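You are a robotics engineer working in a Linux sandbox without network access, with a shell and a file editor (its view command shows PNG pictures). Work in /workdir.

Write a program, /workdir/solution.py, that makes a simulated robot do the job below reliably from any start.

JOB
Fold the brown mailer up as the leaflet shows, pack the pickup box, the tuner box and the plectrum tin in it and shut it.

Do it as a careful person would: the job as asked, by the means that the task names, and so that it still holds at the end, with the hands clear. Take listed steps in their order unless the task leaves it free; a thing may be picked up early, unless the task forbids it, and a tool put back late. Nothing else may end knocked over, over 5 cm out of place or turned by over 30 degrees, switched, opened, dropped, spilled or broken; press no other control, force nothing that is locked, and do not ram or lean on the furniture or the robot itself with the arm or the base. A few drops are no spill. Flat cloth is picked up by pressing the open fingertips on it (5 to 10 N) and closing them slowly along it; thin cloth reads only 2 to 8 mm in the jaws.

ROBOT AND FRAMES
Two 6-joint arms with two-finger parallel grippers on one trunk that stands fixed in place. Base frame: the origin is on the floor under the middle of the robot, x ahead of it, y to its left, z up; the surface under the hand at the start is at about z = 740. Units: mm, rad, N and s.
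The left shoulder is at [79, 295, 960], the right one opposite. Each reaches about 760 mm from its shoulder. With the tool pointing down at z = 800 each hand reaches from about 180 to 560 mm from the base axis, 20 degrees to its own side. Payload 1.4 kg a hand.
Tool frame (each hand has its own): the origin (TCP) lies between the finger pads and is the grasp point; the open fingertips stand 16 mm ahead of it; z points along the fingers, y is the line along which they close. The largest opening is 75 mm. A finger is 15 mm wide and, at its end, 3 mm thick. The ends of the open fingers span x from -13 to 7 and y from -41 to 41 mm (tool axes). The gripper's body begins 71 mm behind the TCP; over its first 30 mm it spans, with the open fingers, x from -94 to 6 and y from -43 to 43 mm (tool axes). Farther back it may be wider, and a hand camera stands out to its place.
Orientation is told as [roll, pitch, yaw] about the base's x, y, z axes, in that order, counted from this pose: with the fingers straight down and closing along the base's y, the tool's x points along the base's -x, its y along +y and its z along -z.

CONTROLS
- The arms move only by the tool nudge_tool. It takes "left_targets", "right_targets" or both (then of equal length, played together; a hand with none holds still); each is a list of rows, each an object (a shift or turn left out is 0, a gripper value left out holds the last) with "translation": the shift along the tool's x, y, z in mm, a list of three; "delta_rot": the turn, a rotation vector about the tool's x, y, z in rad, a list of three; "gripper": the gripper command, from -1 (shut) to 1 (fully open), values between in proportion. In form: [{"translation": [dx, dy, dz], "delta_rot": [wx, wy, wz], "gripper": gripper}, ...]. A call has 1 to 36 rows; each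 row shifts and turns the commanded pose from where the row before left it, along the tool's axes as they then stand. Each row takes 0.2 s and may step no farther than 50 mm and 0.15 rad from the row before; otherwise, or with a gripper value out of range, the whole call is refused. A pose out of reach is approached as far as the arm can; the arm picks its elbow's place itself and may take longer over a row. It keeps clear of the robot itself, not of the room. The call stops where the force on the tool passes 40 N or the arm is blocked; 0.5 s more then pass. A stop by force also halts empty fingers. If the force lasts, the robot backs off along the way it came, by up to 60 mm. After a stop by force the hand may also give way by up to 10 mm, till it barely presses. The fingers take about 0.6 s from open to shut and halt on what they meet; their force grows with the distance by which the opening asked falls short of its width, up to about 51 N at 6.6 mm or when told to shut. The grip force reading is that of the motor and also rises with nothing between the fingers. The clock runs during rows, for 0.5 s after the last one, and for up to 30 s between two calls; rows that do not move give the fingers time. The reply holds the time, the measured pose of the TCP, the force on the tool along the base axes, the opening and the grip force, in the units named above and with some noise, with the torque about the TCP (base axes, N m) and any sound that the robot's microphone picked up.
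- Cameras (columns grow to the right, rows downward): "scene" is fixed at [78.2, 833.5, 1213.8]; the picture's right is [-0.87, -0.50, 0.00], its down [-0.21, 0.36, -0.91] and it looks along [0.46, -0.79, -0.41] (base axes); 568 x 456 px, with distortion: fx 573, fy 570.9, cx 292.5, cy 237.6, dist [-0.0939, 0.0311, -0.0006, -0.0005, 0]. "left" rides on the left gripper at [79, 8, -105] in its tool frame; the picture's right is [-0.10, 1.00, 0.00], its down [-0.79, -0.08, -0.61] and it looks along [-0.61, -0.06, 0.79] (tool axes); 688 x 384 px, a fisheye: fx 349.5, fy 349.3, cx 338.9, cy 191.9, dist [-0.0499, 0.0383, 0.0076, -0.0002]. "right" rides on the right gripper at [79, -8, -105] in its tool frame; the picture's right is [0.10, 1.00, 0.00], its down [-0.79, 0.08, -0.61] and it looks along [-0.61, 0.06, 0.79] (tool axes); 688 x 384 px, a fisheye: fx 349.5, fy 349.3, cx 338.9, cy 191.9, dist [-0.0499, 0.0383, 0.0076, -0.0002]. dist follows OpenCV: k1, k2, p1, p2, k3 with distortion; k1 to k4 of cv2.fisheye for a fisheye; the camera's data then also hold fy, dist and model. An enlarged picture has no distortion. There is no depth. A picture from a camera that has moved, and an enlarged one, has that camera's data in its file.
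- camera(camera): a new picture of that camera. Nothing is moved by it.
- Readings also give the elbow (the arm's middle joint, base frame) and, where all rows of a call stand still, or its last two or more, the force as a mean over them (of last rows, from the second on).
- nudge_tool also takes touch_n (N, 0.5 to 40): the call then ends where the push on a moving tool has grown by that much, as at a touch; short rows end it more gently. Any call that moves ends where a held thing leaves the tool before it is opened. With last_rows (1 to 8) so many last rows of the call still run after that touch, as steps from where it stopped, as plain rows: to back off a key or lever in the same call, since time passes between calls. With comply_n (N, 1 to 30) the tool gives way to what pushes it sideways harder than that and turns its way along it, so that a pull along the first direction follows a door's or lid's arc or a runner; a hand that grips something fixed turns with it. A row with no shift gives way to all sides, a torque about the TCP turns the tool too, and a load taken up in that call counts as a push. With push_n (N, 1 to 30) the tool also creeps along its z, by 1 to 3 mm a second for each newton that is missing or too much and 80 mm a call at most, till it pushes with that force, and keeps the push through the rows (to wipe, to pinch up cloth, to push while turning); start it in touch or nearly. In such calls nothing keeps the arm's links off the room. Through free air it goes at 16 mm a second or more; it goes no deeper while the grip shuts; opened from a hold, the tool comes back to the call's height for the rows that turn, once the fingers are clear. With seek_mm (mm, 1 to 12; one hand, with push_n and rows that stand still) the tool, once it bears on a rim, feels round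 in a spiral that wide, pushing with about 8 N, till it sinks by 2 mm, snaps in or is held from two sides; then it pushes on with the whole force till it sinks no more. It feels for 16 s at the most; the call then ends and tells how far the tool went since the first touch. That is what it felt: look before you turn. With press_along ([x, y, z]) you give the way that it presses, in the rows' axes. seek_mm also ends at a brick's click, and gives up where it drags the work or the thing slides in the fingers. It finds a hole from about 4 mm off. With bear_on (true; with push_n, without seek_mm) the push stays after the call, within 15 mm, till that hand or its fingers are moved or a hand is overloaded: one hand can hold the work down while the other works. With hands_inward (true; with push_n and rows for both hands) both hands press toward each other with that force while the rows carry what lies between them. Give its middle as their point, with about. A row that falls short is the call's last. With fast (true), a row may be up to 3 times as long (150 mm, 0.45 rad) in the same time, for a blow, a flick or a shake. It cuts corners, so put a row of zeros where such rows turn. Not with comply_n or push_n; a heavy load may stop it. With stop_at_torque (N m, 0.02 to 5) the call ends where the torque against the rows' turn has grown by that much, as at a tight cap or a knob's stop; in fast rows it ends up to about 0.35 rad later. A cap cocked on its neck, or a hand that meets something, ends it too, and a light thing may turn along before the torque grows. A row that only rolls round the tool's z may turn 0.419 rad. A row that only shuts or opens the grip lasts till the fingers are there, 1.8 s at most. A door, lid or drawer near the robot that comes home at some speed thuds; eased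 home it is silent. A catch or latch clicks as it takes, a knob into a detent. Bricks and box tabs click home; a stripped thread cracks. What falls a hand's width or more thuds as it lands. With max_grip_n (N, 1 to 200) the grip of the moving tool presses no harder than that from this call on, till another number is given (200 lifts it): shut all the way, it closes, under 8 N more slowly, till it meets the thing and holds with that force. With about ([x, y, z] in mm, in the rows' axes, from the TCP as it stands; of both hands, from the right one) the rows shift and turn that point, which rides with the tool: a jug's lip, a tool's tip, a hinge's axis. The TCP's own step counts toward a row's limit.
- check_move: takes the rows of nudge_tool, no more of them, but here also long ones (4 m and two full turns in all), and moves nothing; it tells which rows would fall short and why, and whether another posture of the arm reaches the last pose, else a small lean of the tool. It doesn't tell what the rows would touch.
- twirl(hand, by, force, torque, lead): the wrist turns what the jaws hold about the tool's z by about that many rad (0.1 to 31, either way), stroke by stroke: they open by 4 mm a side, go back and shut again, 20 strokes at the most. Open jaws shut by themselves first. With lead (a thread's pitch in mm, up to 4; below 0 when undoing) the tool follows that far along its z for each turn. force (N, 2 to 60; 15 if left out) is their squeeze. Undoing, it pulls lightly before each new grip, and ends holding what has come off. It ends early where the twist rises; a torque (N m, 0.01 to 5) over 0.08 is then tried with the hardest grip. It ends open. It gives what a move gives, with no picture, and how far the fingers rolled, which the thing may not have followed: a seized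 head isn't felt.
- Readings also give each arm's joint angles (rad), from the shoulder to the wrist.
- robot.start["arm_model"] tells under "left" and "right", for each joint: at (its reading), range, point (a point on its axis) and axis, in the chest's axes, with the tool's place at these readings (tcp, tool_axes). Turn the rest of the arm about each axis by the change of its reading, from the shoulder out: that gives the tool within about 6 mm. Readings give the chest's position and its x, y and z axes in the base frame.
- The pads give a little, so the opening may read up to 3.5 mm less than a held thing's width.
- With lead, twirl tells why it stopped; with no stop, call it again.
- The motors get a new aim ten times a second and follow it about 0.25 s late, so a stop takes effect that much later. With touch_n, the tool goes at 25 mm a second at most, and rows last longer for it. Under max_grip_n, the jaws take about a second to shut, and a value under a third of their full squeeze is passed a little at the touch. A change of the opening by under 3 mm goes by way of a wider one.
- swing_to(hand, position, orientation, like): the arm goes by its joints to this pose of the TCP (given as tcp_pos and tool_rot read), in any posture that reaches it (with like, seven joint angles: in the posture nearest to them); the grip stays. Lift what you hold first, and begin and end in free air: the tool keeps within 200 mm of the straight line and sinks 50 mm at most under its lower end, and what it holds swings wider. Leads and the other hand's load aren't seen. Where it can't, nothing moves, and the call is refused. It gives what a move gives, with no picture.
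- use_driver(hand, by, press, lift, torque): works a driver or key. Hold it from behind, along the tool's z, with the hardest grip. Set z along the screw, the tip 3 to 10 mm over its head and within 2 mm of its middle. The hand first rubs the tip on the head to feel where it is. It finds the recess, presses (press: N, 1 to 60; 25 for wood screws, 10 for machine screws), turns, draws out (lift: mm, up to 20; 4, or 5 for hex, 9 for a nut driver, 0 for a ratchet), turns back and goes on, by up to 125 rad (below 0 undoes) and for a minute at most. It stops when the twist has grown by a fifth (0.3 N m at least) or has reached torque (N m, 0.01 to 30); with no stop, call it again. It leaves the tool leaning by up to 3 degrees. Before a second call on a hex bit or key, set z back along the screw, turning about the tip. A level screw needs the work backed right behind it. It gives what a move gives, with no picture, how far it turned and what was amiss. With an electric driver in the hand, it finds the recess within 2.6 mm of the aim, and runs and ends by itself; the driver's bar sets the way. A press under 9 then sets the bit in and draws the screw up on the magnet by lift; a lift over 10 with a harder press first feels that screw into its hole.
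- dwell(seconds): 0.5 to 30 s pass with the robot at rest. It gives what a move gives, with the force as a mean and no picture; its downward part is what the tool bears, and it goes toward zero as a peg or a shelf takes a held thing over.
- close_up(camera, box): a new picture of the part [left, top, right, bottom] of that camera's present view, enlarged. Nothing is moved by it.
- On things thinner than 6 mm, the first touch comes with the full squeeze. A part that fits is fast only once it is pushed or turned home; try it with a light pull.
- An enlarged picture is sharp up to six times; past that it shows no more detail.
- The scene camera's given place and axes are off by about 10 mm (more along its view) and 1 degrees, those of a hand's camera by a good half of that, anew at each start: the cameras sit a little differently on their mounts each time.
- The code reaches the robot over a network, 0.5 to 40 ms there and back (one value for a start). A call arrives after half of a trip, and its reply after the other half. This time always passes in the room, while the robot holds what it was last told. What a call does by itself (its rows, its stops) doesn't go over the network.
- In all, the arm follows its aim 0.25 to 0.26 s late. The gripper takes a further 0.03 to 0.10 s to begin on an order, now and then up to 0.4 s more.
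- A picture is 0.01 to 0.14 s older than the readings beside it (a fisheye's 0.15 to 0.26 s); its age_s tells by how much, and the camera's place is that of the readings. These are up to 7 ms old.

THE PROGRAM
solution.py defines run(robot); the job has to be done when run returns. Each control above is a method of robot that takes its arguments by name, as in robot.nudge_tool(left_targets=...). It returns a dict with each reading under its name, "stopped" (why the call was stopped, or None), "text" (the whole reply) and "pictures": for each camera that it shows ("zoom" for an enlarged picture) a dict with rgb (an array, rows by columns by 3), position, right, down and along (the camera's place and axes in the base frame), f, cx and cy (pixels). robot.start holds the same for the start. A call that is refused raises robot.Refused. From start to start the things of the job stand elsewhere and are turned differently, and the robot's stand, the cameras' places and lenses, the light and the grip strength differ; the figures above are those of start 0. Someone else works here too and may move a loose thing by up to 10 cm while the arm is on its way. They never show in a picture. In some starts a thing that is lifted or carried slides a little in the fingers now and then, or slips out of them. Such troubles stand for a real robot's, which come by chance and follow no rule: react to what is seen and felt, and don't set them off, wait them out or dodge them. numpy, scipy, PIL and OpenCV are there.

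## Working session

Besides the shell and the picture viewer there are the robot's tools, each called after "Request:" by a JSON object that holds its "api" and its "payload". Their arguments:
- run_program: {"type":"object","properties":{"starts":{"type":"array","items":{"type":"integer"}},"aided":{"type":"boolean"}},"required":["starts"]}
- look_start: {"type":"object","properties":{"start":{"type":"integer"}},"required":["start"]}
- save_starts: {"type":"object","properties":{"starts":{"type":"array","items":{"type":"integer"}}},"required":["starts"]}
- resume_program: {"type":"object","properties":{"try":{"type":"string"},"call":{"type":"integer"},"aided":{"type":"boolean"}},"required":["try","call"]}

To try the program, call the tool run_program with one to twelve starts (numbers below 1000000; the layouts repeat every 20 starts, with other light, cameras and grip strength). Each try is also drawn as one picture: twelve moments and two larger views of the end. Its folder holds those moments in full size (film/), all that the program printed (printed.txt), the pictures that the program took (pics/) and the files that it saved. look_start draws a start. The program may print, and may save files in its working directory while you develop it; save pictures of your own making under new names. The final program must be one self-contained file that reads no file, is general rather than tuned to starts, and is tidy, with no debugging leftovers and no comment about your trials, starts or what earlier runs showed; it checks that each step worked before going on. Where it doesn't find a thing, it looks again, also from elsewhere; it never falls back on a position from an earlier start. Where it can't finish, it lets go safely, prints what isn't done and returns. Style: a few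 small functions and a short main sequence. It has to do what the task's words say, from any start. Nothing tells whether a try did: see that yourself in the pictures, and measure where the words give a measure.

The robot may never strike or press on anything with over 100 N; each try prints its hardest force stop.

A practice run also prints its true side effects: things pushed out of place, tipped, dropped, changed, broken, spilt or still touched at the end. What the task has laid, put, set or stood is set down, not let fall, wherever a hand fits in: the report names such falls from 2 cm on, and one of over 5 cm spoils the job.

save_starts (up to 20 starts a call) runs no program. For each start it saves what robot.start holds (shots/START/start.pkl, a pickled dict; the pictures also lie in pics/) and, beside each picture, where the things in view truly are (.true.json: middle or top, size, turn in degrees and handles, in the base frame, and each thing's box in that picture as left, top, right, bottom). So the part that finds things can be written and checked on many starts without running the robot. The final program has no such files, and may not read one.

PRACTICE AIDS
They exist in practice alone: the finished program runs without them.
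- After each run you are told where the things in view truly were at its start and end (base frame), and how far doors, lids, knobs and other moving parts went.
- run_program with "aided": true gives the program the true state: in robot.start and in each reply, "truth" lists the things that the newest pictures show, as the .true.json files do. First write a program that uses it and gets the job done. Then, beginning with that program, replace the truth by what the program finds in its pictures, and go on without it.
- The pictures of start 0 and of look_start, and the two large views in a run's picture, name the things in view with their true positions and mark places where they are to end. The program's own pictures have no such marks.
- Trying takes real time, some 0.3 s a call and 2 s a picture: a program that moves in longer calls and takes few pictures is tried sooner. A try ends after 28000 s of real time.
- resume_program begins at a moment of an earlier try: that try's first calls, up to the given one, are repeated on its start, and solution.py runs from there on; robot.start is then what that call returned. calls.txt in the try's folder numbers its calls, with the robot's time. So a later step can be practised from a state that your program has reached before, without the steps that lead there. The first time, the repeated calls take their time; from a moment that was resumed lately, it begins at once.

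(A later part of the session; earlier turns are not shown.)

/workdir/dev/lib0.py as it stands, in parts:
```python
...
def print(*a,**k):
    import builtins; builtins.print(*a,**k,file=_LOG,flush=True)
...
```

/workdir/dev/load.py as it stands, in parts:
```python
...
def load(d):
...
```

```bash
cd /workdir; for s in 1 5 17; do echo "=== $s"; awk '/== the lid.s wings 0/,/== shutting the lid 1|DONE/' runs/081_start$s/log.txt | cut -c1-190; done
```

```text
=== 1
== the lid's wings 0 825.5
   mark 336
[338]gripped l:61,69,113 e-2,1,-2 F-1,-0,0 w2 bm@378,-26,744,0,2 pb@393,-30,754,179,2 tb@391,-25,771,-1,2 pt@391,-24,788,1,2
[339] r:-83,-171,170 e-0,-0,-0 F1,-0,-0 w75 pb@393,-30,753,179,2
[340]look [382.4 -33.2  -0.9] f=90 b=88 l=-2 lfe=90 lbe=89 lo=90 lt=92 li=88 rfe=90 rbe=89 ro=90 rt=91 ri=89 rw=11
[341] r:65,-95,119 e1,2,-0 F1,-1,-0 w61 bm@379,-26,743,0,2 tb@391,-24,771,-1,2 pt@391,-24,787,1,2
[342]gripped r:62,-96,118 e-2,1,-0 F2,0,-0 w2 bm@380,-26,742,0,1 pb@394,-30,753,179,1 tb@392,-25,770,-1,1 pt@392,-24,787,1,1 rlw=-0 l=-4
[343]bent r:52,-93,121 e-1,1,1 F-4,1,-1 w2 bm@380,-26,742,-1,0 pb@394,-29,753,179,0 tb@392,-24,770,-1,0 pt@391,-24,786,1,0 rlw=31 llw=-0
[344]let go r:26,-144,150 e1,0,0 F2,-0,-1 w44 bm@381,-26,742,0,0 pb@395,-30,752,179,0 pt@392,-24,786,1,0 rlw=24
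[345]behind r:96,-116,113 e0,-1,-2 F-1,1,-1 w40 
[346]round r:56,-46,121 e-2,-4,2 F-2,-1,0 w17 bm@382,-25,742,0,0 pb@396,-29,752,179,0 tb@393,-24,770,0,0 pt@393,-23,786,1,0 rlw=156
[347]squeezed r:59,-45,121 e-2,-5,2 F-3,-3,1 w6 bm@381,-24,742,-1,1 pb@395,-27,753,178,1 tb@392,-22,770,-1,1 pt@392,-22,787,0,1 rlw=172
   N 51.3
[348] l:66,153,154 e-1,-0,-1 F-1,-1,-1 w40 bm@382,-20,742,-2,0 pb@396,-24,752,177,0 tb@393,-19,770,-3,0 pt@393,-19,786,-1,0
[349] l:-86,170,167 e1,1,-3 F0,-0,0 w75 bm@382,-19,742,-3,0 tb@393,-18,770,-3,0 pt@393,-18,786,-1,0
[350]look [386.5 -26.2  -3.9] f=90 b=88 l=-4 lfe=90 lbe=89 lo=90 lt=92 li=88 rfe=90 rbe=89 ro=90 rt=91 ri=89 rw=172
[351] l:62,97,118 e-2,-0,-1 F5,1,-2 w60 pb@396,-23,752,177,0 tb@394,-18,770,-3,0
[352]gripped l:63,97,119 e-1,0,0 F-0,1,1 w2 bm@385,-18,742,-4,0 pb@399,-22,752,175,0 tb@396,-17,770,-5,0 pt@397,-16,786,-3,0
[353]bent l:53,93,120 e-0,-1,0 F-2,1,-0 w2 bm@386,-18,742,-4,0 pb@400,-22,752,175,0 tb@397,-17,770,-5,0 pt@397,-16,786,-4,0 llw=34
[354]let go l:28,143,151 e3,-1,0 F3,-1,-2 w44 pb@399,-22,752,175,0 llw=26
[355]behind l:95,114,111 e-0,-1,-4 F1,-0,-0 w40 bm@386,-17,742,-4,0 tb@397,-16,770,-5,0
[356]round l:56,47,121 e-2,4,2 F3,2,-1 w17 bm@385,-18,742,-4,0 pb@399,-22,752,176,0 tb@397,-17,770,-4,0 pt@397,-16,786,-3,0 llw=159
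[357]squeezed l:59,45,121 e-2,6,2 F-3,2,0 w6 bm@384,-19,742,-3,0 pb@398,-23,752,176,0 tb@396,-17,770,-4,0 pt@396,-17,786,-3,0 llw=172
   N 50.8
[359]off l:65,143,123 e0,0,5 F-4,-2,0 w55 r:64,-141,123 e-1,2,5 F-1,0,1 w55 bm@388,-20,741,-2,0 pb@402,-24,752,177,0 tb@400,-19,769,-3,0 pt@400,-18,786,-2,0 rlw=104 llw=104
[362]look [392.5 -27.3  -2.9] f=90 b=88 l=-4 lfe=89 lbe=89 lo=90 lt=91 li=88 lw=104 rfe=89 rbe=89 ro=90 rt=91 ri=89 rw=104
== shutting the lid 0 907.5
   mark 362
[363] l:-2,97,75 e0,-0,3 F0,0,1 w12 l=-2
[364]hold l:-1,86,62 e1,2,-1 F-2,2,23 w13 bm@389,-22,741,-2,0 pb@403,-26,752,177,0 tb@400,-21,769,-3,0 pt@400,-20,786,-2,0 lwt=94 liw=86
[365]bear l:-1,86,62 e1,1,-1 F-2,4,22 w13 
[367]look [393.5 -29.4  -2.9] f=90 b=88 lfe=90 lbe=90 lo=90 lt=94 li=86 lw=104 rfe=89 rbe=89 ro=90 rt=91 ri=89 rw=104
[368] r:69,-43,190 e-2,3,-2 F2,-0,0 w61 bm@389,-23,741,-2,0
[369]gripped r:69,-45,191 e-3,1,-1 F0,1,-0 w2 l=-4
[370]c84 r:59,-46,191 e-2,0,-0 F-0,1,3 w2 tf=21 l=-1 bw=87
[371]c84 r:51,-47,184 e0,-1,1 F-1,3,1 w2 tf=52 bw=85
[372]c78 r:58,-48,173 e2,-2,1 F-1,1,3 w2 pb@403,-27,752,177,0 pt@400,-21,786,-2,0 tf=89 l=-7
[373]c100 r:21,-47,177 e3,-1,2 F2,3,1 w2 pt@401,-21,786,-2,0 tf=63 l=12
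[374]c115 r:-4,-45,172 e2,1,4 F3,2,1 w2 pt@400,-21,786,-2,0 tf=53 l=17
[375]c126 r:-20,-45,164 e2,1,5 F2,2,2 w3 bm@389,-23,742,-2,0 tb@400,-21,770,-3,0 tf=45 l=27
   FAR 2 right [360.6 -88.3 896.9] 14.0 [ 0.4  0.3  2.9 -1.5  0.9 -1.4]
[376]c118 r:-9,-47,170 e2,-1,5 F-0,0,1 w2 bm@389,-23,741,-2,0 tb@400,-21,769,-3,0 tf=48 l=21
[377]c109 r:4,-46,177 e-1,-0,3 F0,1,-1 w2 l=14
[378]let go r:-22,-116,189 e1,-2,1 F1,1,-1 w44 l=10 bw=91
[379] r:-75,-177,170 e1,-3,0 F-1,1,0 w75 tf=44
[380]look [393.5 -30.4  -2.9] f=90 b=91 l=10 f=44 lfe=90 lbe=90 lo=90 lt=94 li=86 lw=103 rfe=89 rbe=89 ro=90 rt=91 ri=89 rw=103
[381]above r:31,1,209 e0,1,2 F-1,-1,-2 w75 tb@400,-22,769,-3,0
[382]s118 r:2,0,169 e-1,0,-0 F2,1,2 w75 tf=65 l=21
[383]s128 r:-12,0,145 e1,0,2 F1,0,2 w75 tf=76 l=31
[384]s132 r:-15,-1,126 e-2,-1,0 F-1,1,1 w75 tf=85 l=39
[385]s134 r:-10,-1,115 e-2,-1,0 F-4,-1,2 w75 tf=103 l=35
[386]s136 r:10,-1,111 e9,-1,5 F-2,1,0 w75 pt@401,-21,786,-2,0 l=13 tf=68
[387]s140 r:16,-1,107 e12,-1,9 F-1,-0,2 w75 l=11 tf=76
[388]in r:5,-2,93 e16,-2,13 F-1,-5,4 w56 pt@400,-21,786,-2,0 l=30
[390]off flap r:-1,-1,94 e21,-1,12 F3,0,5 w65 bm@388,-24,741,-3,0 pb@402,-27,752,177,0 l=26 tf=69
[391]pressed r:-1,0,96 e33,1,25 F-1,-3,15 w73 l=21 tf=65
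[392]off r:-32,-4,165 e4,-3,-4 F-0,-0,-0 w72 bm@378,-26,741,-8,0 pb@391,-32,752,170,0 tb@389,-26,769,-10,0 pt@389,-26,786,-8,0 tf=41
[394] l:-5,101,68 e-2,1,-4 F-3,-1,-0 w12 pb@391,-32,752,171,0 tb@389,-26,769,-9,0
[396] r:-60,-61,224 e0,-1,-1 F2,1,1 w72 pb@391,-32,752,170,0 tb@389,-26,769,-10,0 l=17
[399]look [382.4 -33.2  -8.9] f=90 b=91 l=17 f=41 lfe=90 lbe=90 lo=90 lt=93 li=86 lw=103 rfe=90 rbe=89 ro=90 rt=90 ri=89 rw=103
== shutting the lid 1 968.5
=== 5
== the lid's wings 0 864.8
   mark 346
[348]gripped l:64,69,115 e1,1,1 F-1,0,2 w2 pb@407,-26,752,183,0 tb@402,-23,769,4,0 pt@404,-24,786,183,0 llw=1 l=-1
[350]look [383.4 -31.8   3.7] f=90 b=85 lfe=90 lbe=89 lo=90 lt=92 li=88 rfe=90 rbe=89 ro=90 rt=92 ri=88
   FAR 1 right [ 465.7 -233.7  909.5] 6.5 [-0.1  0.8  1.2  1.5  0.5 -1.9]
[352]gripped r:63,-97,123 e-1,-0,4 F-1,0,-0 w2 bm@391,-27,742,4,0 pt@405,-24,786,184,0 rlw=-1
[353]bent r:54,-93,124 e1,1,4 F-4,-2,0 w2 bm@392,-27,742,4,0 pb@409,-25,752,183,0 tb@403,-22,769,4,0 pt@406,-23,786,184,0 rlw=32
[354]let go r:28,-142,152 e3,2,2 F0,-0,0 w44 bm@392,-27,741,4,0 rlw=25
[355]behind r:96,-113,118 e0,2,3 F-4,0,-0 w41 
[356]round r:57,-49,118 e-1,-7,-1 F-1,-1,1 w17 bm@392,-26,742,4,0 pb@408,-25,752,183,0 tb@403,-22,770,3,0 pt@405,-23,786,183,0 rlw=157
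[357]squeezed r:59,-48,118 e-2,-8,-1 F-3,-3,1 w6 bm@391,-25,742,3,0 pb@407,-24,752,182,0 tb@402,-21,770,3,0 pt@404,-22,786,183,0 rlw=172
   N 55.9
[358] l:64,156,149 e-3,2,-6 F-4,-1,0 w41 bm@391,-21,742,2,0 pb@407,-20,752,181,0 tb@402,-16,770,2,0 pt@405,-17,786,182,0 llw=10
[359] l:-69,174,173 e5,-1,3 F-1,1,0 w75 bm@391,-20,742,2,0 pb@407,-19,752,181,0 tb@402,-16,770,1,0 pt@405,-17,786,181,0
[360]look [384.5 -24.8   1.7] f=90 b=85 lfe=90 lbe=89 lo=90 lt=92 li=88 lw=10 rfe=90 rbe=89 ro=90 rt=92 ri=88 rw=172
[361] l:61,100,120 e-3,3,2 F-0,1,-0 w60 bm@391,-19,742,1,0 pb@407,-18,752,181,0 tb@402,-15,770,1,0 pt@405,-16,786,181,0
[362]gripped l:63,99,118 e-1,2,-1 F-1,1,1 w2 bm@391,-19,742,2,0 tb@402,-15,770,2,0 pt@405,-16,786,182,0 llw=1
[363]bent l:56,95,120 e2,1,-0 F-4,1,2 w2 bm@396,-19,742,1,0 pb@412,-19,752,181,0 tb@406,-15,770,1,0 pt@409,-16,786,181,0 llw=34
[364]let go l:28,140,148 e3,-4,-2 F3,-2,-2 w44 bm@395,-19,742,1,0 pb@411,-18,752,181,0 llw=27
[365]behind l:95,112,112 e-1,-3,-3 F2,0,-0 w41 pb@411,-18,752,180,0
[366]round l:59,49,116 e1,7,-3 F-3,4,2 w17 bm@393,-18,742,1,0 pb@409,-18,752,181,0 tb@404,-14,770,1,0 pt@407,-15,786,181,0 llw=156 bw=86
[367]squeezed l:60,49,115 e-1,9,-3 F-2,4,2 w6 bm@392,-20,742,2,0 pb@407,-19,752,182,0 tb@402,-16,769,2,0 pt@405,-16,786,182,0 llw=172
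   N 56.0
[369]off l:64,143,119 e-0,-0,1 F-3,-1,0 w55 r:65,-142,119 e1,1,0 F1,1,0 w55 bm@393,-21,741,3,0 pb@409,-20,752,182,0 tb@403,-17,769,3,0 pt@406,-18,786,183,0 rlw=104 llw=104
[372]look [386.4 -25.8   2.7] f=90 b=86 l=-2 lfe=89 lbe=89 lo=90 lt=92 li=88 lw=104 rfe=89 rbe=89 ro=90 rt=92 ri=88 rw=104
== shutting the lid 0 947.1
   mark 372
[373] l:1,97,77 e3,-1,5 F0,0,1 w12 l=-5
[374]hold l:-4,85,60 e-2,1,-4 F-1,3,23 w13 bm@393,-22,741,3,0 pb@409,-21,752,182,0 tb@404,-18,769,3,0 pt@406,-19,786,183,0 lwt=94 liw=85
[375]bear l:-4,85,60 e-2,1,-3 F0,3,22 w13 
[377]look [386.4 -26.8   2.7] f=90 b=85 l=-5 lfe=90 lbe=90 lo=90 lt=94 li=85 lw=104 rfe=89 rbe=89 ro=90 rt=92 ri=88 rw=104
   FAR 1 right [ 470.5 -178.7  982.7] 3.9 [-0.   0.7  1.1  1.5  0.4 -1.7]
[379]gripped r:71,-46,193 e-1,0,1 F-1,0,0 w2 bm@393,-22,742,3,0 l=-2
[380]c84 r:60,-47,192 e-1,-1,2 F1,1,2 w2 bm@393,-22,741,3,0 tf=22
[381]c84 r:52,-47,185 e1,-1,1 F-1,-0,0 w2 bm@393,-23,741,3,0 tf=54
[382]c78 r:60,-48,172 e4,-2,1 F-2,1,3 w2 tf=92 l=-10
[383]c100 r:21,-45,178 e2,1,3 F1,1,-0 w2 pb@409,-21,752,183,0 tf=64 l=8
[384]c115 r:-6,-45,173 e0,1,5 F2,-1,2 w2 tf=53 l=16
[385]c126 r:-22,-45,165 e0,2,7 F-1,-1,5 w2 bm@394,-23,742,3,0 tb@404,-18,770,3,0 tf=47 l=26
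   FAR 2 right [359.5 -88.6 896.9] 10.3 [ 0.4  0.4  2.9 -1.5  0.7 -1.5]
[386]c118 r:-9,-47,172 e1,-1,7 F-1,-1,-1 w2 bm@393,-23,741,3,0 pb@409,-21,752,182,0 tb@404,-18,769,3,0 tf=51 l=19
[387]c109 r:5,-47,179 e1,-1,4 F1,2,-0 w2 l=11
[388]let go r:-23,-114,189 e0,-0,1 F1,1,-2 w44 pb@409,-22,752,182,0 bw=91 tf=45
[390]look [386.4 -27.8   2.7] f=90 b=91 l=10 f=45 lfe=90 lbe=90 lo=90 lt=94 li=85 lw=103 rfe=89 rbe=89 ro=90 rt=92 ri=88 rw=103
[391]above r:32,-1,206 e2,-1,-1 F-3,-1,-2 w75 l=10
[392]s118 r:2,-1,171 e-1,-1,3 F-3,-2,0 w75 tf=64 l=20
[393]s128 r:-12,-1,147 e1,-1,3 F1,-1,2 w75 tf=77 l=30
[394]s132 r:-15,-1,129 e-1,-1,2 F-0,-1,3 w75 tf=88 l=36
[395]s134 r:-2,-2,118 e5,-2,3 F1,1,1 w75 l=16 tf=54
[396]s136 r:11,-2,114 e9,-1,9 F1,1,2 w75 l=11 tf=66
[397]s140 r:16,-0,110 e12,-0,11 F1,1,2 w75 tf=75
[398]in r:5,-2,94 e16,-2,14 F0,-2,5 w56 tb@404,-19,769,3,0 l=29
[400]off flap r:-4,-2,94 e18,-2,13 F4,1,3 w67 pb@408,-22,752,182,0 tb@403,-19,769,3,0 pt@406,-19,786,182,0 tf=64
[401]pressed r:-3,-1,95 e31,-0,24 F-2,-4,12 w75 l=22
   [402] left the tool
[403]off r:-36,-3,165 e1,-3,-3 F4,1,1 w74 bm@382,-27,741,-3,0 pb@397,-27,752,176,0 tb@392,-24,769,-4,0 pt@395,-25,786,176,0 tf=47
[405] l:-8,100,67 e-6,0,-5 F2,0,-1 w12 pt@394,-25,786,176,0
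[407] r:-64,-60,221 e-4,-0,-4 F2,2,2 w74 bm@381,-27,741,-4,0 pb@396,-28,752,175,0 pt@394,-25,786,175,0 l=16
[410]look [374.4 -31.7  -4.3] f=90 b=91 l=16 f=47 lfe=90 lbe=90 lo=90 lt=94 li=85 lw=103 rfe=90 rbe=89 ro=90 rt=91 ri=88 rw=103
== shutting the lid 1 1008.0
=== 17
== the lid's wings 0 790.1
   mark 318
[320]gripped l:60,68,114 e-3,0,-1 F-0,-1,0 w2 bm@391,27,742,1,0 pb@406,28,752,180,0 tb@407,27,770,1,0 pt@406,30,786,183,0 bw=87
[321] r:-88,-167,170 e1,1,0 F1,-1,-0 w75 tb@407,27,769,1,0 l=-3
[322]look [385.8  25.2   0.4] f=89 b=87 l=-3 lfe=89 lbe=89 lo=90 lt=93 li=87 rfe=89 rbe=89 ro=90 rt=91 ri=88 rw=11
[323] r:62,-96,121 e-2,1,2 F-3,1,0 w60 tb@407,27,770,1,0
[324]gripped r:62,-96,120 e-2,1,1 F-2,0,1 w2 bm@390,26,743,2,1 pb@405,28,753,181,1 tb@407,27,770,2,1 pt@406,30,787,184,1 rlw=1
[325]bent r:53,-92,121 e0,2,1 F-3,-1,0 w2 bm@392,28,742,2,1 pb@407,30,753,181,1 tb@409,29,770,1,1 pt@408,32,786,183,1 rlw=33
[326]let go r:27,-142,148 e2,2,-2 F1,2,-0 w44 bm@393,28,742,2,0 pb@408,30,752,181,0 tb@409,29,770,1,0 pt@408,32,786,183,0 rlw=26
[327]behind r:94,-115,112 e-1,-0,-4 F1,-0,-1 w40 
[328]round r:57,-49,119 e-0,-7,-0 F-5,-2,0 w14 bm@394,30,742,2,0 pb@408,31,752,181,0 tb@410,30,770,2,0 pt@409,33,786,184,0 rlw=157
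[329]squeezed r:59,-48,119 e-2,-8,-0 F-1,-4,0 w5 bm@392,32,742,1,0 pb@407,33,752,180,0 tb@409,32,770,1,0 pt@408,35,786,183,0 rlw=172
   N 49.9
[330] l:60,156,155 e-4,1,0 F0,-1,0 w40 bm@395,38,742,-1,0 pb@410,39,752,178,0 tb@412,38,770,-2,0 pt@411,41,786,180,0
[331] l:-81,172,170 e3,1,-0 F2,0,-1 w75 bm@396,39,742,-2,0 pb@411,40,752,177,0 tb@412,39,770,-2,0
[332]look [390.9  37.1  -2.6] f=89 b=86 l=-3 lfe=89 lbe=89 lo=90 lt=93 li=87 rfe=89 rbe=89 ro=90 rt=91 ri=88 rw=172
[333] l:63,99,116 e-1,2,-3 F-4,-1,-0 w60 bm@396,40,742,-2,0 pt@412,42,786,180,0
   FAR 1 left [469.2 240.6 909.5] 6.8 [-0.2  0.8  1.3  1.5  0.5 -1.9]
[334]gripped l:63,97,119 e-1,-0,0 F-0,-0,-0 w2 bm@398,41,742,-3,0 pb@413,41,753,176,0 tb@414,40,770,-4,0 pt@414,43,786,179,0
[335]bent l:52,96,121 e-1,1,1 F-3,0,-1 w2 bm@397,41,742,-3,0 pb@412,42,753,176,0 tb@414,41,770,-3,0 pt@413,43,787,179,0 llw=33
[336]let go l:24,141,153 e-1,-3,2 F1,-1,-1 w44 pb@412,42,752,176,0 pt@413,44,786,179,0 llw=26
[337]behind l:94,112,115 e-2,-3,0 F2,1,-1 w40 pt@413,43,786,179,0
[338]round l:57,49,119 e-0,7,-0 F-2,1,0 w17 bm@398,40,742,-3,0 pb@413,40,752,176,0 tb@414,39,770,-3,0 pt@414,42,786,179,0 llw=157
[339]squeezed l:61,48,119 e-0,9,0 F-2,2,-1 w6 bm@399,38,742,-2,0 pb@413,39,752,177,0 tb@415,38,770,-3,0 pt@414,41,786,179,0 llw=172
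   N 50.1
[341]off l:65,142,123 e1,-1,5 F-4,-2,1 w55 r:64,-143,121 e-1,-1,2 F-2,0,0 w55 bm@401,37,741,-1,0 pb@416,38,752,178,0 tb@417,37,769,-2,0 pt@417,39,786,180,0 rlw=104 llw=104 l=-1
[344]look [395.9  35.1  -1.6] f=89 b=86 lfe=89 lbe=89 lo=90 lt=93 li=87 lw=104 rfe=89 rbe=89 ro=90 rt=91 ri=88 rw=104
== shutting the lid 0 872.9
   mark 344
[345] l:0,97,71 e2,-1,-1 F0,-1,1 w12 bw=86
[346]hold l:-3,86,59 e-1,2,-5 F2,3,22 w14 bm@401,36,741,-1,0 pb@416,37,752,178,0 tb@418,36,769,-2,0 liw=85
[347]bear l:-3,86,59 e-1,2,-5 F2,3,21 w14 
[349]look [395.9  34.1  -1.6] f=89 b=86 lfe=89 lbe=90 lo=90 lt=94 li=85 lw=104 rfe=89 rbe=89 ro=90 rt=91 ri=88 rw=104
[350] r:73,-45,195 e2,1,4 F-4,-2,1 w60 tb@417,36,769,-2,0
[351]gripped r:72,-47,191 e0,-1,-1 F1,-0,2 w2 l=-3
[352]c84 r:61,-48,190 e0,-2,-0 F0,-0,3 w2 tf=22 l=-0
[353]c84 r:53,-48,184 e2,-2,1 F-1,-1,3 w2 tf=54
[354]c78 r:59,-50,173 e3,-4,2 F-2,-1,3 w2 tb@418,36,769,-2,0 tf=91 l=-8
[355]c100 r:22,-47,178 e3,-1,3 F1,-2,1 w2 bm@401,36,742,-2,0 pb@416,37,752,177,0 tb@417,36,770,-2,0 tf=65 l=11
[356]c115 r:-2,-47,175 e3,-1,7 F-1,-3,0 w2 bm@400,36,741,-2,0 pb@415,37,752,177,0 tb@417,36,769,-3,0 pt@416,39,786,179,0 tf=57 l=14 bw=91
[357]c126 r:-18,-46,168 e4,-0,10 F2,-3,1 w2 bm@400,36,742,-2,0 tb@416,36,770,-3,0 tf=52 l=23
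   FAR 1 right [364.4 -25.6 896.9] 8.9 [ 0.6  0.5  2.8 -1.5  1.1 -1.4]
[358]c118 r:-6,-48,174 e4,-2,8 F2,-1,0 w2 bm@400,36,741,-2,0 tb@416,36,769,-3,0 tf=55 l=16
[359]c109 r:7,-48,179 e2,-2,5 F-1,-0,-0 w2 l=9
[360]let go r:-23,-116,188 e1,-2,-0 F1,1,-2 w44 tf=45
[361] r:-82,-174,169 e-1,-1,-1 F-2,1,-0 w75 pt@416,38,786,179,0
[362]look [394.9  34.1  -2.6] f=89 b=91 l=8 f=45 lfe=89 lbe=90 lo=90 lt=94 li=85 lw=103 rfe=89 rbe=89 ro=90 rt=91 ri=88 rw=103
[363]above r:32,0,210 e1,0,3 F-1,-2,-1 w75 
[364]s118 r:5,-0,167 e2,-0,-2 F3,1,3 w75 tf=71 l=19
[365]s128 r:-10,-1,143 e2,-1,-1 F0,1,2 w75 tf=81 l=31
[366]s132 r:-15,-2,124 e-2,-2,-2 F1,2,2 w75 tf=89 l=39
[367]s134 r:-7,-2,113 e1,-1,-2 F-0,0,3 w75 tf=107
[368]s136 r:-2,-1,106 e-2,-1,0 F-2,-1,4 w75 tf=115
[369]s140 r:-3,-1,98 e-6,-1,-0 F-4,0,3 w75 l=46
   [370] left the tool
[371]in r:-12,-2,78 e-0,-2,-1 F-2,-0,3 w54 bm@403,35,741,0,0 pb@417,37,752,178,0 tb@418,36,769,-1,0 pt@417,38,786,181,0 tf=109 l=75 bw=85
[373]off flap r:-21,-2,79 e2,-2,-1 F-0,-0,3 w66 tf=97 l=78
[374]pressed r:-30,-4,70 e6,-4,-1 F-2,-3,6 w74 l=94 tf=86
[375]off r:-34,-5,166 e2,-4,-3 F4,4,0 w74 bw=89
[376] l:-4,85,66 e-2,0,2 F-1,-1,0 w12 pb@416,36,752,179,0 tb@418,35,769,-1,0
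[382]look [397.9  33.1  -0.6] f=89 b=89 l=94 f=86 lfe=89 lbe=89 lo=90 lt=94 li=85 lw=103 rfe=89 rbe=89 ro=90 rt=91 ri=88 rw=103
DONE 938.7
```

```bash
cd /workdir; echo == 7; awk '/== packing the plectrum tin 0/,0' runs/081_start7/log.txt | cut -c1-170 | head -50; grep -E 'thing|lane' runs/081_start7/log.txt;  awk '/== making room 0/,/== the back wall/' runs/081_start7/log.txt | cut -c1-170
```

```text
== 7
== packing the plectrum tin 0 757.5
   mark 297
pick plectrum tin -1 3 0 32 2.1
   sight plectrum tin 96.4 [ 669.2 -207.4   71. ] true [ 657.9 -204.5 -109.5] z748.0 t0
   sight plectrum tin 98.2 [ 672.2 -206.9   69.3] true [ 657.9 -204.5 -109.5] z748.0 t0
[304]grasped r:285,-217,6 e-1,2,1 F-2,-0,-0 w58 pt@674,-206,748,-19,1
[305]lifted r:288,-217,46 e2,2,3 F-13,-3,-2 w58 pt@653,-211,762,-19,4
[306]aside r:207,-196,51 e2,0,7 F-8,-0,0 w58 pt@583,-180,782,91,2
[307]set r:202,-197,4 e-2,-1,-2 F4,-0,7 w58 pt@590,-179,749,92,1
[308] r:202,-195,6 e-3,0,-1 F-2,1,1 w68 pt@592,-179,748,92,0
[309]left r:205,-210,28 e-0,1,-4 F-5,0,1 w68 
   sight plectrum tin 50.0 [ 634.5 -133.5   87.5] true [ 577.1 -178.8    1.5] z748.0 t0
pick plectrum tin -1 2 0 12 -2.9
   sight plectrum tin 50.0 [ 608.8 -170.8    2.3] true [ 577.1 -178.8    1.5] z748.0 t0
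pick plectrum tin -1 2 0 12 -2.9
   sight plectrum tin 51.0 [ 610.2 -170.2    2.4] true [ 577.1 -178.8    1.5] z748.0 t0
pick plectrum tin -1 2 0 12 -2.9
   sight plectrum tin 59.2 [ 599.2 -172.9    1.8] true [ 577.1 -178.8    1.5] z748.0 t0
pick plectrum tin -1 2 0 22 -1.5
   sight plectrum tin 83.7 [ 582.8 -177.     2.2] true [ 577.1 -178.8    1.5] z748.0 t0
pick plectrum tin -1 2 0 12 -2.9
   sight plectrum tin 53.1 [ 607.  -171.4    2. ] true [ 577.1 -178.8    1.5] z748.0 t0
pick plectrum tin -1 2 0 12 -2.9
   sight plectrum tin 53.1 [ 606.6 -170.9    2.4] true [ 577.1 -178.8    1.5] z748.0 t0
TROUBLE the plectrum tin could not be taken up
   FAR 4 left [ 331.2  267.4 1075.5] 26.1 [0.  0.1 1.4 1.5 1.4 0. ]
[364]look [386.8  14.9  -0.5] f=91 b=83 lfe=90 lbe=89 lo=90 lt=87 li=92 lw=19 rfe=90 rbe=89 ro=90 rt=79 ri=100
== packing the plectrum tin 1 856.0
   mark 364
pick plectrum tin -1 2 0 12 -2.9
   sight plectrum tin 61.2 [ 599.8 -173.2    2.1] true [ 577.1 -178.8    1.5] z748.0 t0
pick plectrum tin -1 2 0 22 -1.5
   sight plectrum tin 83.7 [ 582.9 -177.1    1.5] true [ 577.1 -178.8    1.5] z748.0 t0
pick plectrum tin -1 2 0 12 -2.9
   sight plectrum tin 49.0 [ 624.1 -167.2 -178.7] true [ 577.1 -178.8    1.5] z748.0 t0
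pick plectrum tin -1 2 0 12 -2.9
   sight plectrum tin 95.9 [ 587.5 -176.     1.9] true [ 577.1 -178.8    1.5] z748.0 t0
pick plectrum tin -1 2 0 12 -2.9
   sight plectrum tin 48.0 [ 634.2 -165.8    1.1] true [ 577.1 -178.8    1.5] z748.0 t0
pick plectrum tin -1 2 0 12 -2.9
   sight plectrum tin 98.0 [ 588.4 -175.8    1.7] true [ 577.1 -178.8    1.5] z748.0 t0
TROUBLE the plectrum tin could not be taken up
[397] l:-92,283,260 e-4,0,-57 F-2,0,-1 w75 
   FAR 5 left [ 301.6  298.4 1092.5] 36.2 [-0.  -0.   1.5  1.5  1.5 -0. ]
   STOP None []
[403]look [386.8  14.9  -0.5] f=91 b=83 lfe=90 lbe=89 lo=90 lt=87 li=92 lw=19 rfe=90 rbe=89 ro=90 rt=79 ri=100
FAILED packing the plectrum tin 908.6
lane 20
   thing pickup box [603.3 231.8  60.5] true [ 601.7  226.  -120.5] z749.0 t0
   thing tuner box [ 568.1 -243.   157. ] true [ 563.5 -241.7  -23.5] z748.0 t0
   thing plectrum tin [ 659.  -201.3   71.3] true [ 657.9 -204.5 -109.5] z748.0 t0
== making room 0 64.6
   mark 46
pick pickup box 1 0 0 32 1.2
   sight pickup box 100.0 [602.1 232.8  60.8] true [ 601.7  226.  -120.5] z749.0 t0
   sight pickup box 91.8 [602.  234.5  61. ] true [ 601.7  226.  -120.5] z749.0 t0
[53]grasped l:272,267,6 e1,-0,0 F-1,-0,-0 w43 pb@614,226,749,-30,0
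[54]lifted l:267,268,32 e-4,2,-11 F3,-2,-3 w43 pb@608,227,774,-29,1
[55]aside l:263,265,34 e-5,2,-10 F-3,1,0 w43 pb@603,226,777,270,2
[56]set l:267,265,5 e-1,1,-0 F2,-1,0 w43 pb@608,225,749,269,0
[57] l:271,264,7 e3,1,1 F0,-0,-1 w53 pb@609,225,749,269,0
[58]left l:257,265,36 e4,0,5 F3,-2,-1 w53 
   sight pickup box 100.0 [600.3 227.9  -0.6] true [597.7 225.  178.5] z749.0 t0
[64]look [357.2 -57.8   5.5]
== the back wall 0 96.9
```

```bash
cd /workdir; for s in 11 13; do echo "=== $s"; grep -E 'thing|lane' runs/081_start$s/log.txt; awk '/== the back wall 0/,0' runs/081_start$s/log.txt | cut -c1-230; done; ls runs/081_start13 runs/081_start11 | grep png
```

```text
=== 11
lane 60
   thing pickup box [559.1 293.8 147.3] true [554.1 294.5 -31.7] z749.0 t0
   thing tuner box [ 435.2 -136.6  132.4] true [ 439.5 -134.1  -47.7] z748.0 t0
   thing plectrum tin [ 468.2 -224.1   22.5] true [ 466.1 -226.  -156.7] z748.0 t0
== the back wall 0 96.3
   mark 66
[68]hold r:154,-51,-0 e-7,-3,-5 F3,2,20 w19 bm@306,58,742,1,0
[71]in l:175,125,13 e0,-2,5 F-1,7,4 w24 
[72]pried l:175,114,47 e0,-2,3 F-1,6,1 w24 llw=34
[73]let l:175,135,15 e0,2,0 F-0,1,1 w24 llw=11
[74] l:174,104,28 e-1,7,-7 F-5,0,-1 w24 llw=32
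[75]pinch l:177,104,30 e-0,-0,1 F-2,1,1 w2 bm@307,59,742,1,0 llw=44
[80]look [299.4  61.1   1.3] lw=44
[82]hold r:-75,-40,4 e0,0,0 F-1,2,14 w20 
   STOP None ["right hand out of reach, approached as far as the arm can: row 6 (row 6: the arm would meet the robot's body; short by 18.0 mm and 0.052 rad)"]
[83]front l:159,104,89 e-1,0,-1 F-3,0,0 w2 bm@305,59,754,1,14 fw=14 row=2 bw=2
[86] r:-88,-71,71 e-15,-31,-34 F1,-0,-2 w0 bm@302,58,756,2,14 llw=43
[87] l:175,103,31 e-1,-1,2 F-4,-0,1 w2 bm@306,58,742,1,0 row=1 bw=-0
[88] r:-51,-72,3 e-25,-42,-10 F-3,-2,21 w19 bm@307,58,742,1,0 fw=8
[89]hold r:-55,-69,6 e0,0,0 F0,-1,3 w20 
   STOP stopped in row 8 (right hand): the force on the tool passed its limit at 44 N (the readings are from after the stop); the commanded pose is now the measured one ['stops so far: 1, the hardest at 44 N', 'stopped in row 8 (r
TROUBLE stopped in row 8 (right hand): the force on the tool passed its limit at 44 N (the readings are from after the stop); the commanded pose is now the me
[91] l:176,102,31 e-0,-0,-0 F0,0,1 w16 llw=35
[92] l:174,127,51 e-2,-1,-4 F1,-1,-1 w16 bm@308,58,742,0,0 llw=24
[94] r:-57,-70,6 e-2,-1,1 F-0,-1,5 w34 bm@310,58,742,1,0
[95] r:-58,-85,29 e-6,-5,-11 F0,1,-1 w34 bm@310,57,742,1,0
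[99]look [302.5  59.1   1.3] f=9 lw=24
== the back wall 1 157.7
   mark 99
[101]hold r:153,-52,-0 e-8,-4,-5 F2,1,21 w20 
[103] l:175,137,11 e0,4,3 F-4,-0,7 w24 llw=17
[104]in l:171,108,14 e-4,-19,5 F-1,0,1 w24 
[105]pried l:167,94,45 e-8,-22,1 F1,1,-2 w24 llw=50
[106]let l:176,137,19 e1,4,5 F2,1,1 w24 llw=23
[107] l:177,116,43 e1,19,7 F0,6,4 w24 bm@310,57,742,0,0 llw=53
[108]pinch l:175,108,31 e-2,3,3 F-0,1,1 w0 llw=25
[110] l:175,139,12 e-0,3,3 F-2,-0,6 w24 llw=22
[111]in l:174,135,14 e-1,7,5 F-1,10,4 w24 
[112]pried l:170,95,52 e-4,-21,7 F4,2,-3 w24 llw=53
[113]let l:176,139,17 e1,2,2 F-0,0,1 w24 llw=32
[114] l:174,103,29 e-1,5,-8 F2,1,-3 w24 llw=62
[115]pinch l:176,107,29 e-1,2,0 F-1,-0,-0 w0 llw=45
[116] l:176,137,22 e0,1,4 F-2,-0,1 w24 llw=29
[117] l:175,141,11 e0,5,3 F1,2,6 w24 llw=19
[118]in l:173,108,14 e-2,-18,5 F-1,2,3 w24 llw=48
[119]pried l:169,94,48 e-6,-21,4 F2,1,-1 w24 llw=80
[120]let l:175,138,16 e0,2,2 F-0,-0,-0 w24 llw=38
[121] l:174,101,27 e-1,5,-8 F0,1,-1 w24 llw=64
[122]pinch l:176,105,29 e-1,1,0 F-1,-0,-0 w0 llw=48
[123] l:174,141,20 e-1,1,1 F-5,-2,1 w24 llw=38
[125]in l:175,121,14 e0,0,0 F-1,-0,0 w23 bm@311,57,742,0,0
   STOP stopped in row 20 (left hand): the force on the tool passed its limit at 40 N (the readings are from after the stop); the commanded pose is now the measured one ['stops so far: 2, the hardest at 44 N', 'stopped in row 20 (
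TROUBLE stopped in row 20 (left hand): the force on the tool passed its limit at 40 N (the readings are from after the stop); the commanded pose is now the me
[127] l:175,118,19 e0,-3,4 F1,0,2 w37 llw=49
[128] l:173,146,34 e-1,-2,-3 F1,-1,-2 w38 llw=38
[130] r:164,-48,10 e3,1,2 F1,1,1 w34 bm@308,58,742,0,0
[131] r:149,-67,30 e-6,-4,-10 F1,1,-0 w34 bm@307,58,742,0,0
[135]look [299.5  60.1   0.3] f=9 lw=38
FAILED the back wall 230.8
=== 13
lane -75
   thing pickup box [518.1  79.4 164.9] true [514.6  79.7 -15.1] z749.0 t0
   thing tuner box [ 387.4 -291.6   42.8] true [ 388.4 -289.3 -137.1] z748.0 t0
   thing plectrum tin [ 498.3 -306.    53.2] true [ 496.7 -302.6   53.9] z748.0 t0
   STOP stopped in row 8 (left hand): the arm was blocked (hand on something outside); the commanded pose is now the measured one ['stops so far: 1', 'stopped in row 8 (left hand): the arm was blocked (hand on something outside); the commanded pose is now the measured one']
TROUBLE stopped in row 8 (left hand): the arm was blocked (hand on something outside); the commanded pose is now the measured one
   STOP stopped in row 8 (left hand): the arm was blocked (hand on something outside); the commanded pose is now the measured one ['stops so far: 2', 'stopped in row 8 (left hand): the arm was blocked (hand on something outside); the commanded pose is now the measured one']
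TROUBLE stopped in row 8 (left hand): the arm was blocked (hand on something outside); the commanded pose is now the measured one
== the back wall 0 121.2
   mark 81
[83]hold l:166,52,10 e0,0,0 F-1,-0,1 w20 bm@352,-19,741,-31,0
   STOP stopped in row 8 (left hand): the arm was blocked (hand on something outside); the commanded pose is now the measured one ['stops so far: 1', 'stopped in row 8 (left hand): the arm was blocked (hand on something outside); 
TROUBLE stopped in row 8 (left hand): the arm was blocked (hand on something outside); the commanded pose is now the measured one
[84]pic trouble bm@352,-19,742,-31,0
[85] l:166,52,11 e0,0,1 F-1,-0,1 w34 bm@351,-19,742,-31,0
[86] l:144,62,28 e-8,-0,-12 F2,-0,0 w34 bm@350,-18,742,-31,0
[93]look [337.  -14.1 -30.1]
== the back wall 1 140.5
   mark 93
[95]hold l:163,51,10 e0,0,0 F-1,0,0 w20 bm@351,-19,742,-31,0
   STOP stopped in row 8 (left hand): the arm was blocked (hand on something outside); the commanded pose is now the measured one ['stops so far: 2', 'stopped in row 8 (left hand): the arm was blocked (hand on something outside); 
TROUBLE stopped in row 8 (left hand): the arm was blocked (hand on something outside); the commanded pose is now the measured one
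[97] l:163,52,11 e-1,1,1 F4,0,2 w34 bm@349,-19,742,-31,0
[98] l:142,60,28 e-8,-1,-13 F2,-1,-1 w34 bm@347,-18,742,-31,0
[105]look [334.  -14.2 -30.1]
FAILED the back wall 159.6
film.png
s090_trouble.png
s126_trouble.png
s136_end.png
film.png
s084_trouble.png
s096_trouble.png
s106_end.png
```

```bash
cd /workdir; cat dev/pics.py; cat dev/last.sh; cat dev/sheet.py; ls runs/081_start7 runs/081_start7/pics | head -40; ls runs/081_start7/pics | tail -50 | tr '\n' ' '
```

```text
"""rebuild calibrated views from a run's pics/"""
import sys; sys.path.insert(0,'/workdir/dev')
from load import *
import json,os
def truth0(n):
    return {t['name']:t for f in glob.glob(f'/workdir/shots/{n%20}/pics/*.true.json') for t in json.load(open(f))['things']}
def marks(d): return sorted(glob.glob(d+'/mark*.pkl'),key=lambda f:int(f.split('mark')[-1][:-4]))
def views(d,lo=0,hi=9999):
    n=int(d.split('start')[1]); st=pickle.load(open(f'/workdir/shots/{n%20}/start.pkl','rb')); M=pickle.load(open(marks(d)[0],'rb')); A={s:Arm(s,st) for s in NAME}; mount={}
    for s,a in A.items(): a.errors=M['arms'][s][0]; a.card=M['card'][s]; mount[s]=inverse(a.chain(a.joints)[0])@View(st['pictures'][a.name]).given
    for f in sorted(glob.glob(d+'/pics/*[tf].png')):
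        k=int(os.path.basename(f)[:3])
        if not lo<=k<=hi: continue
        a=A[1 if 'left' in os.path.basename(f) else -1]; p=json.load(open(f[:-3]+'json')); p['rgb']=np.array(Image.open(f).convert('RGB'))
        a.joints=a.solve(View(p).given@inverse(mount[a.side]),a.at,a.range)[0]; a.width=75
        v=View(p,a); v.name=d[-7:]+'/'+os.path.basename(f)[:5]; yield v
def things0(d):
    M=pickle.load(open(marks(d)[0],'rb')); T=truth0(int(d.split('start')[1])); return {n:M['S']['W']@on_table(*T[n]['centre'][:2],T[n]['yaw']) for n in THINGS if n in T},M
#!/bin/bash
# last.sh cols width glob [n-th last]
cd /workdir; d=$(ls -d runs/*|sort -V|tail -${4:-1}|head -1); echo $d; cat $d/log.txt 2>/dev/null| cut -c1-200|tail -${TAIL:-200}; python3 dev/sheet.py /tmp/g.png $1 $2 $(ls -v $d/$3)
import sys,glob,numpy as np
from PIL import Image,ImageDraw
# sheet.py out cols width files...
out,cols,w=sys.argv[1],int(sys.argv[2]),int(sys.argv[3])
ims=[]
for f in sys.argv[4:]:
    im=Image.open(f).convert('RGB'); im=im.resize((w,int(im.height*w/im.width)),Image.LANCZOS)
    a=np.array(im)/255.; g=np.log(0.45)/np.log(np.clip(np.median(a),0.05,0.45)); im=Image.fromarray((255*a**g).astype('uint8'))
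    ImageDraw.Draw(im).text((3,3),f.split('/')[-1][:-4],fill=(255,255,0)); ims.append(im)
h=max(i.height for i in ims); rows=-(-len(ims)//cols)
S=Image.new('RGB',(cols*w,rows*h))
for k,im in enumerate(ims): S.paste(im,(k%cols*w,k//cols*h))
S.save(out)
runs/081_start7:
calls.txt
film
film.png
log.txt
looks.pkl
mark117.pkl
mark141.pkl
mark160.pkl
mark179.pkl
mark218.pkl
mark256.pkl
mark277.pkl
mark297.pkl
mark364.pkl
mark46.pkl
mark64.pkl
pics
printed.txt
s355_trouble.png
s395_trouble.png
s404_end.png
solution.py

runs/081_start7/pics:
000_left.json
000_left.png
000_right.json
000_right.png
000_scene.json
000_scene.png
003_left.json
003_left.png
006_left.json
006_left.png
008_left.json
008_left.png
010_left.json
010_left.png
013_left.json
379_right.json 379_right.png 383_right.json 383_right.png 388_right.json 388_right.png 390_left.json 390_left.png 391_right.json 391_right.png 395_right.json 395_right.png 397_left.json 397_left.png 398_right.json 398_right.png 400_zoom.json 400_zoom.png 408_left.json 408_left.png 409_right.json 409_right.png 412_right.json 412_right.png 416_right.json 416_right.png 421_right.json 421_right.png 423_left.json 423_left.png 424_right.json 424_right.png 428_right.json 428_right.png 432_right.json 432_right.png 434_left.json 434_left.png 435_right.json 435_right.png 439_right.json 439_right.png 441_zoom.json 441_zoom.png 448_left.json 448_left.png 449_right.json 449_right.png 450_zoom.json 450_zoom.png 
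```

View /workdir/runs/081_start13/s084_trouble.png

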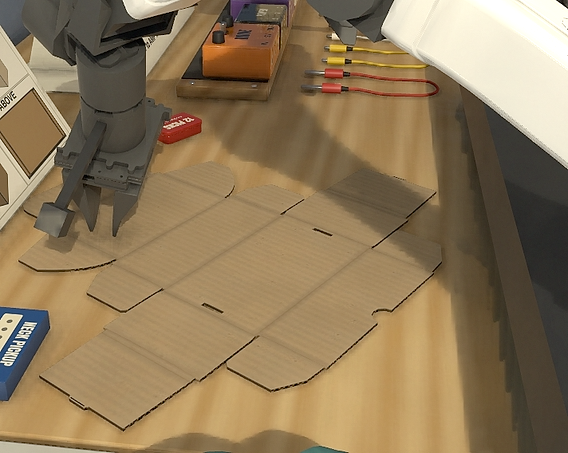

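```bash
cd /workdir; python3 - <<'E'
import json,glob
for n in range(20):
    T={t['name']:t for f in glob.glob(f'shots/{n}/pics/*.true.json') for t in json.load(open(f))['things']}
    L=[(k,t) for k,t in T.items() if 'leaflet' in k]
    b=T['brown mailer']
    print(n,'box',b['centre'][:2],round(b['yaw']+90),[(k,t.get('centre'),t.get('size'),t.get('yaw'),t.get('tilt')) for k,t in L])
print([ (k,t.get('centre')) for k,t in {t['name']:t for f in glob.glob(f'shots/13/pics/*.true.json') for t in json.load(open(f))['things']}.items() if 'mailer' not in k])
E
grep -n '' runs/081_start13/calls.txt | sed -n '82,90p' | cut -c1-300; python3 dev/sheet.py /tmp/g.png 2 600 runs/081_start13/s096_trouble.png runs/081_start13/film/$(ls runs/081_start13/film | sed -n 10p)
```

```text
0 box [378.0, 131.0] -22 []
1 box [295.0, -7.0] -4 []
2 box [373.0, 4.0] 33 []
3 box [311.0, 18.0] -22 []
4 box [350.0, 23.0] 2 []
5 box [351.0, 14.0] 12 []
6 box [374.0, -3.0] 6 []
7 box [371.0, -60.0] 6 []
8 box [371.0, 98.0] 1 []
9 box [267.0, 1.0] -17 []
10 box [395.0, 80.0] -14 []
11 box [306.0, 58.0] 1 []
12 box [317.0, -33.0] -2 []
13 box [351.0, -18.0] -31 []
14 box [406.0, -94.0] 14 []
15 box [315.0, -21.0] 19 []
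16 box [309.0, 84.0] -6 []
17 box [281.0, 31.0] -7 []
18 box [305.0, -50.0] -11 []
19 box [289.0, 92.0] -12 []
[('pickup box', [529.0, 73.0, 749.0]), ('tuner box', [397.0, -294.0, 748.0]), ('plectrum tin', [505.0, -309.0, 748.0]), ('yellow plug', [323.0, -655.0, 745.0]), ('red plug', [333.0, -475.0, 747.0]), ('yellow power lead', [234.0, -625.0, 743.0]), ('red patch lead', [234.0, -505.0, 743.0])]
82:82 126.1 s nudge_tool
83:83 128.7 s nudge_tool
84:84 128.8 s close_up
85:85 130.0 s nudge_tool
86:86 131.1 s nudge_tool
87:87 132.7 s nudge_tool
88:88 133.4 s nudge_tool
89:89 134.5 s nudge_tool
90:90 136.1 s nudge_tool
```

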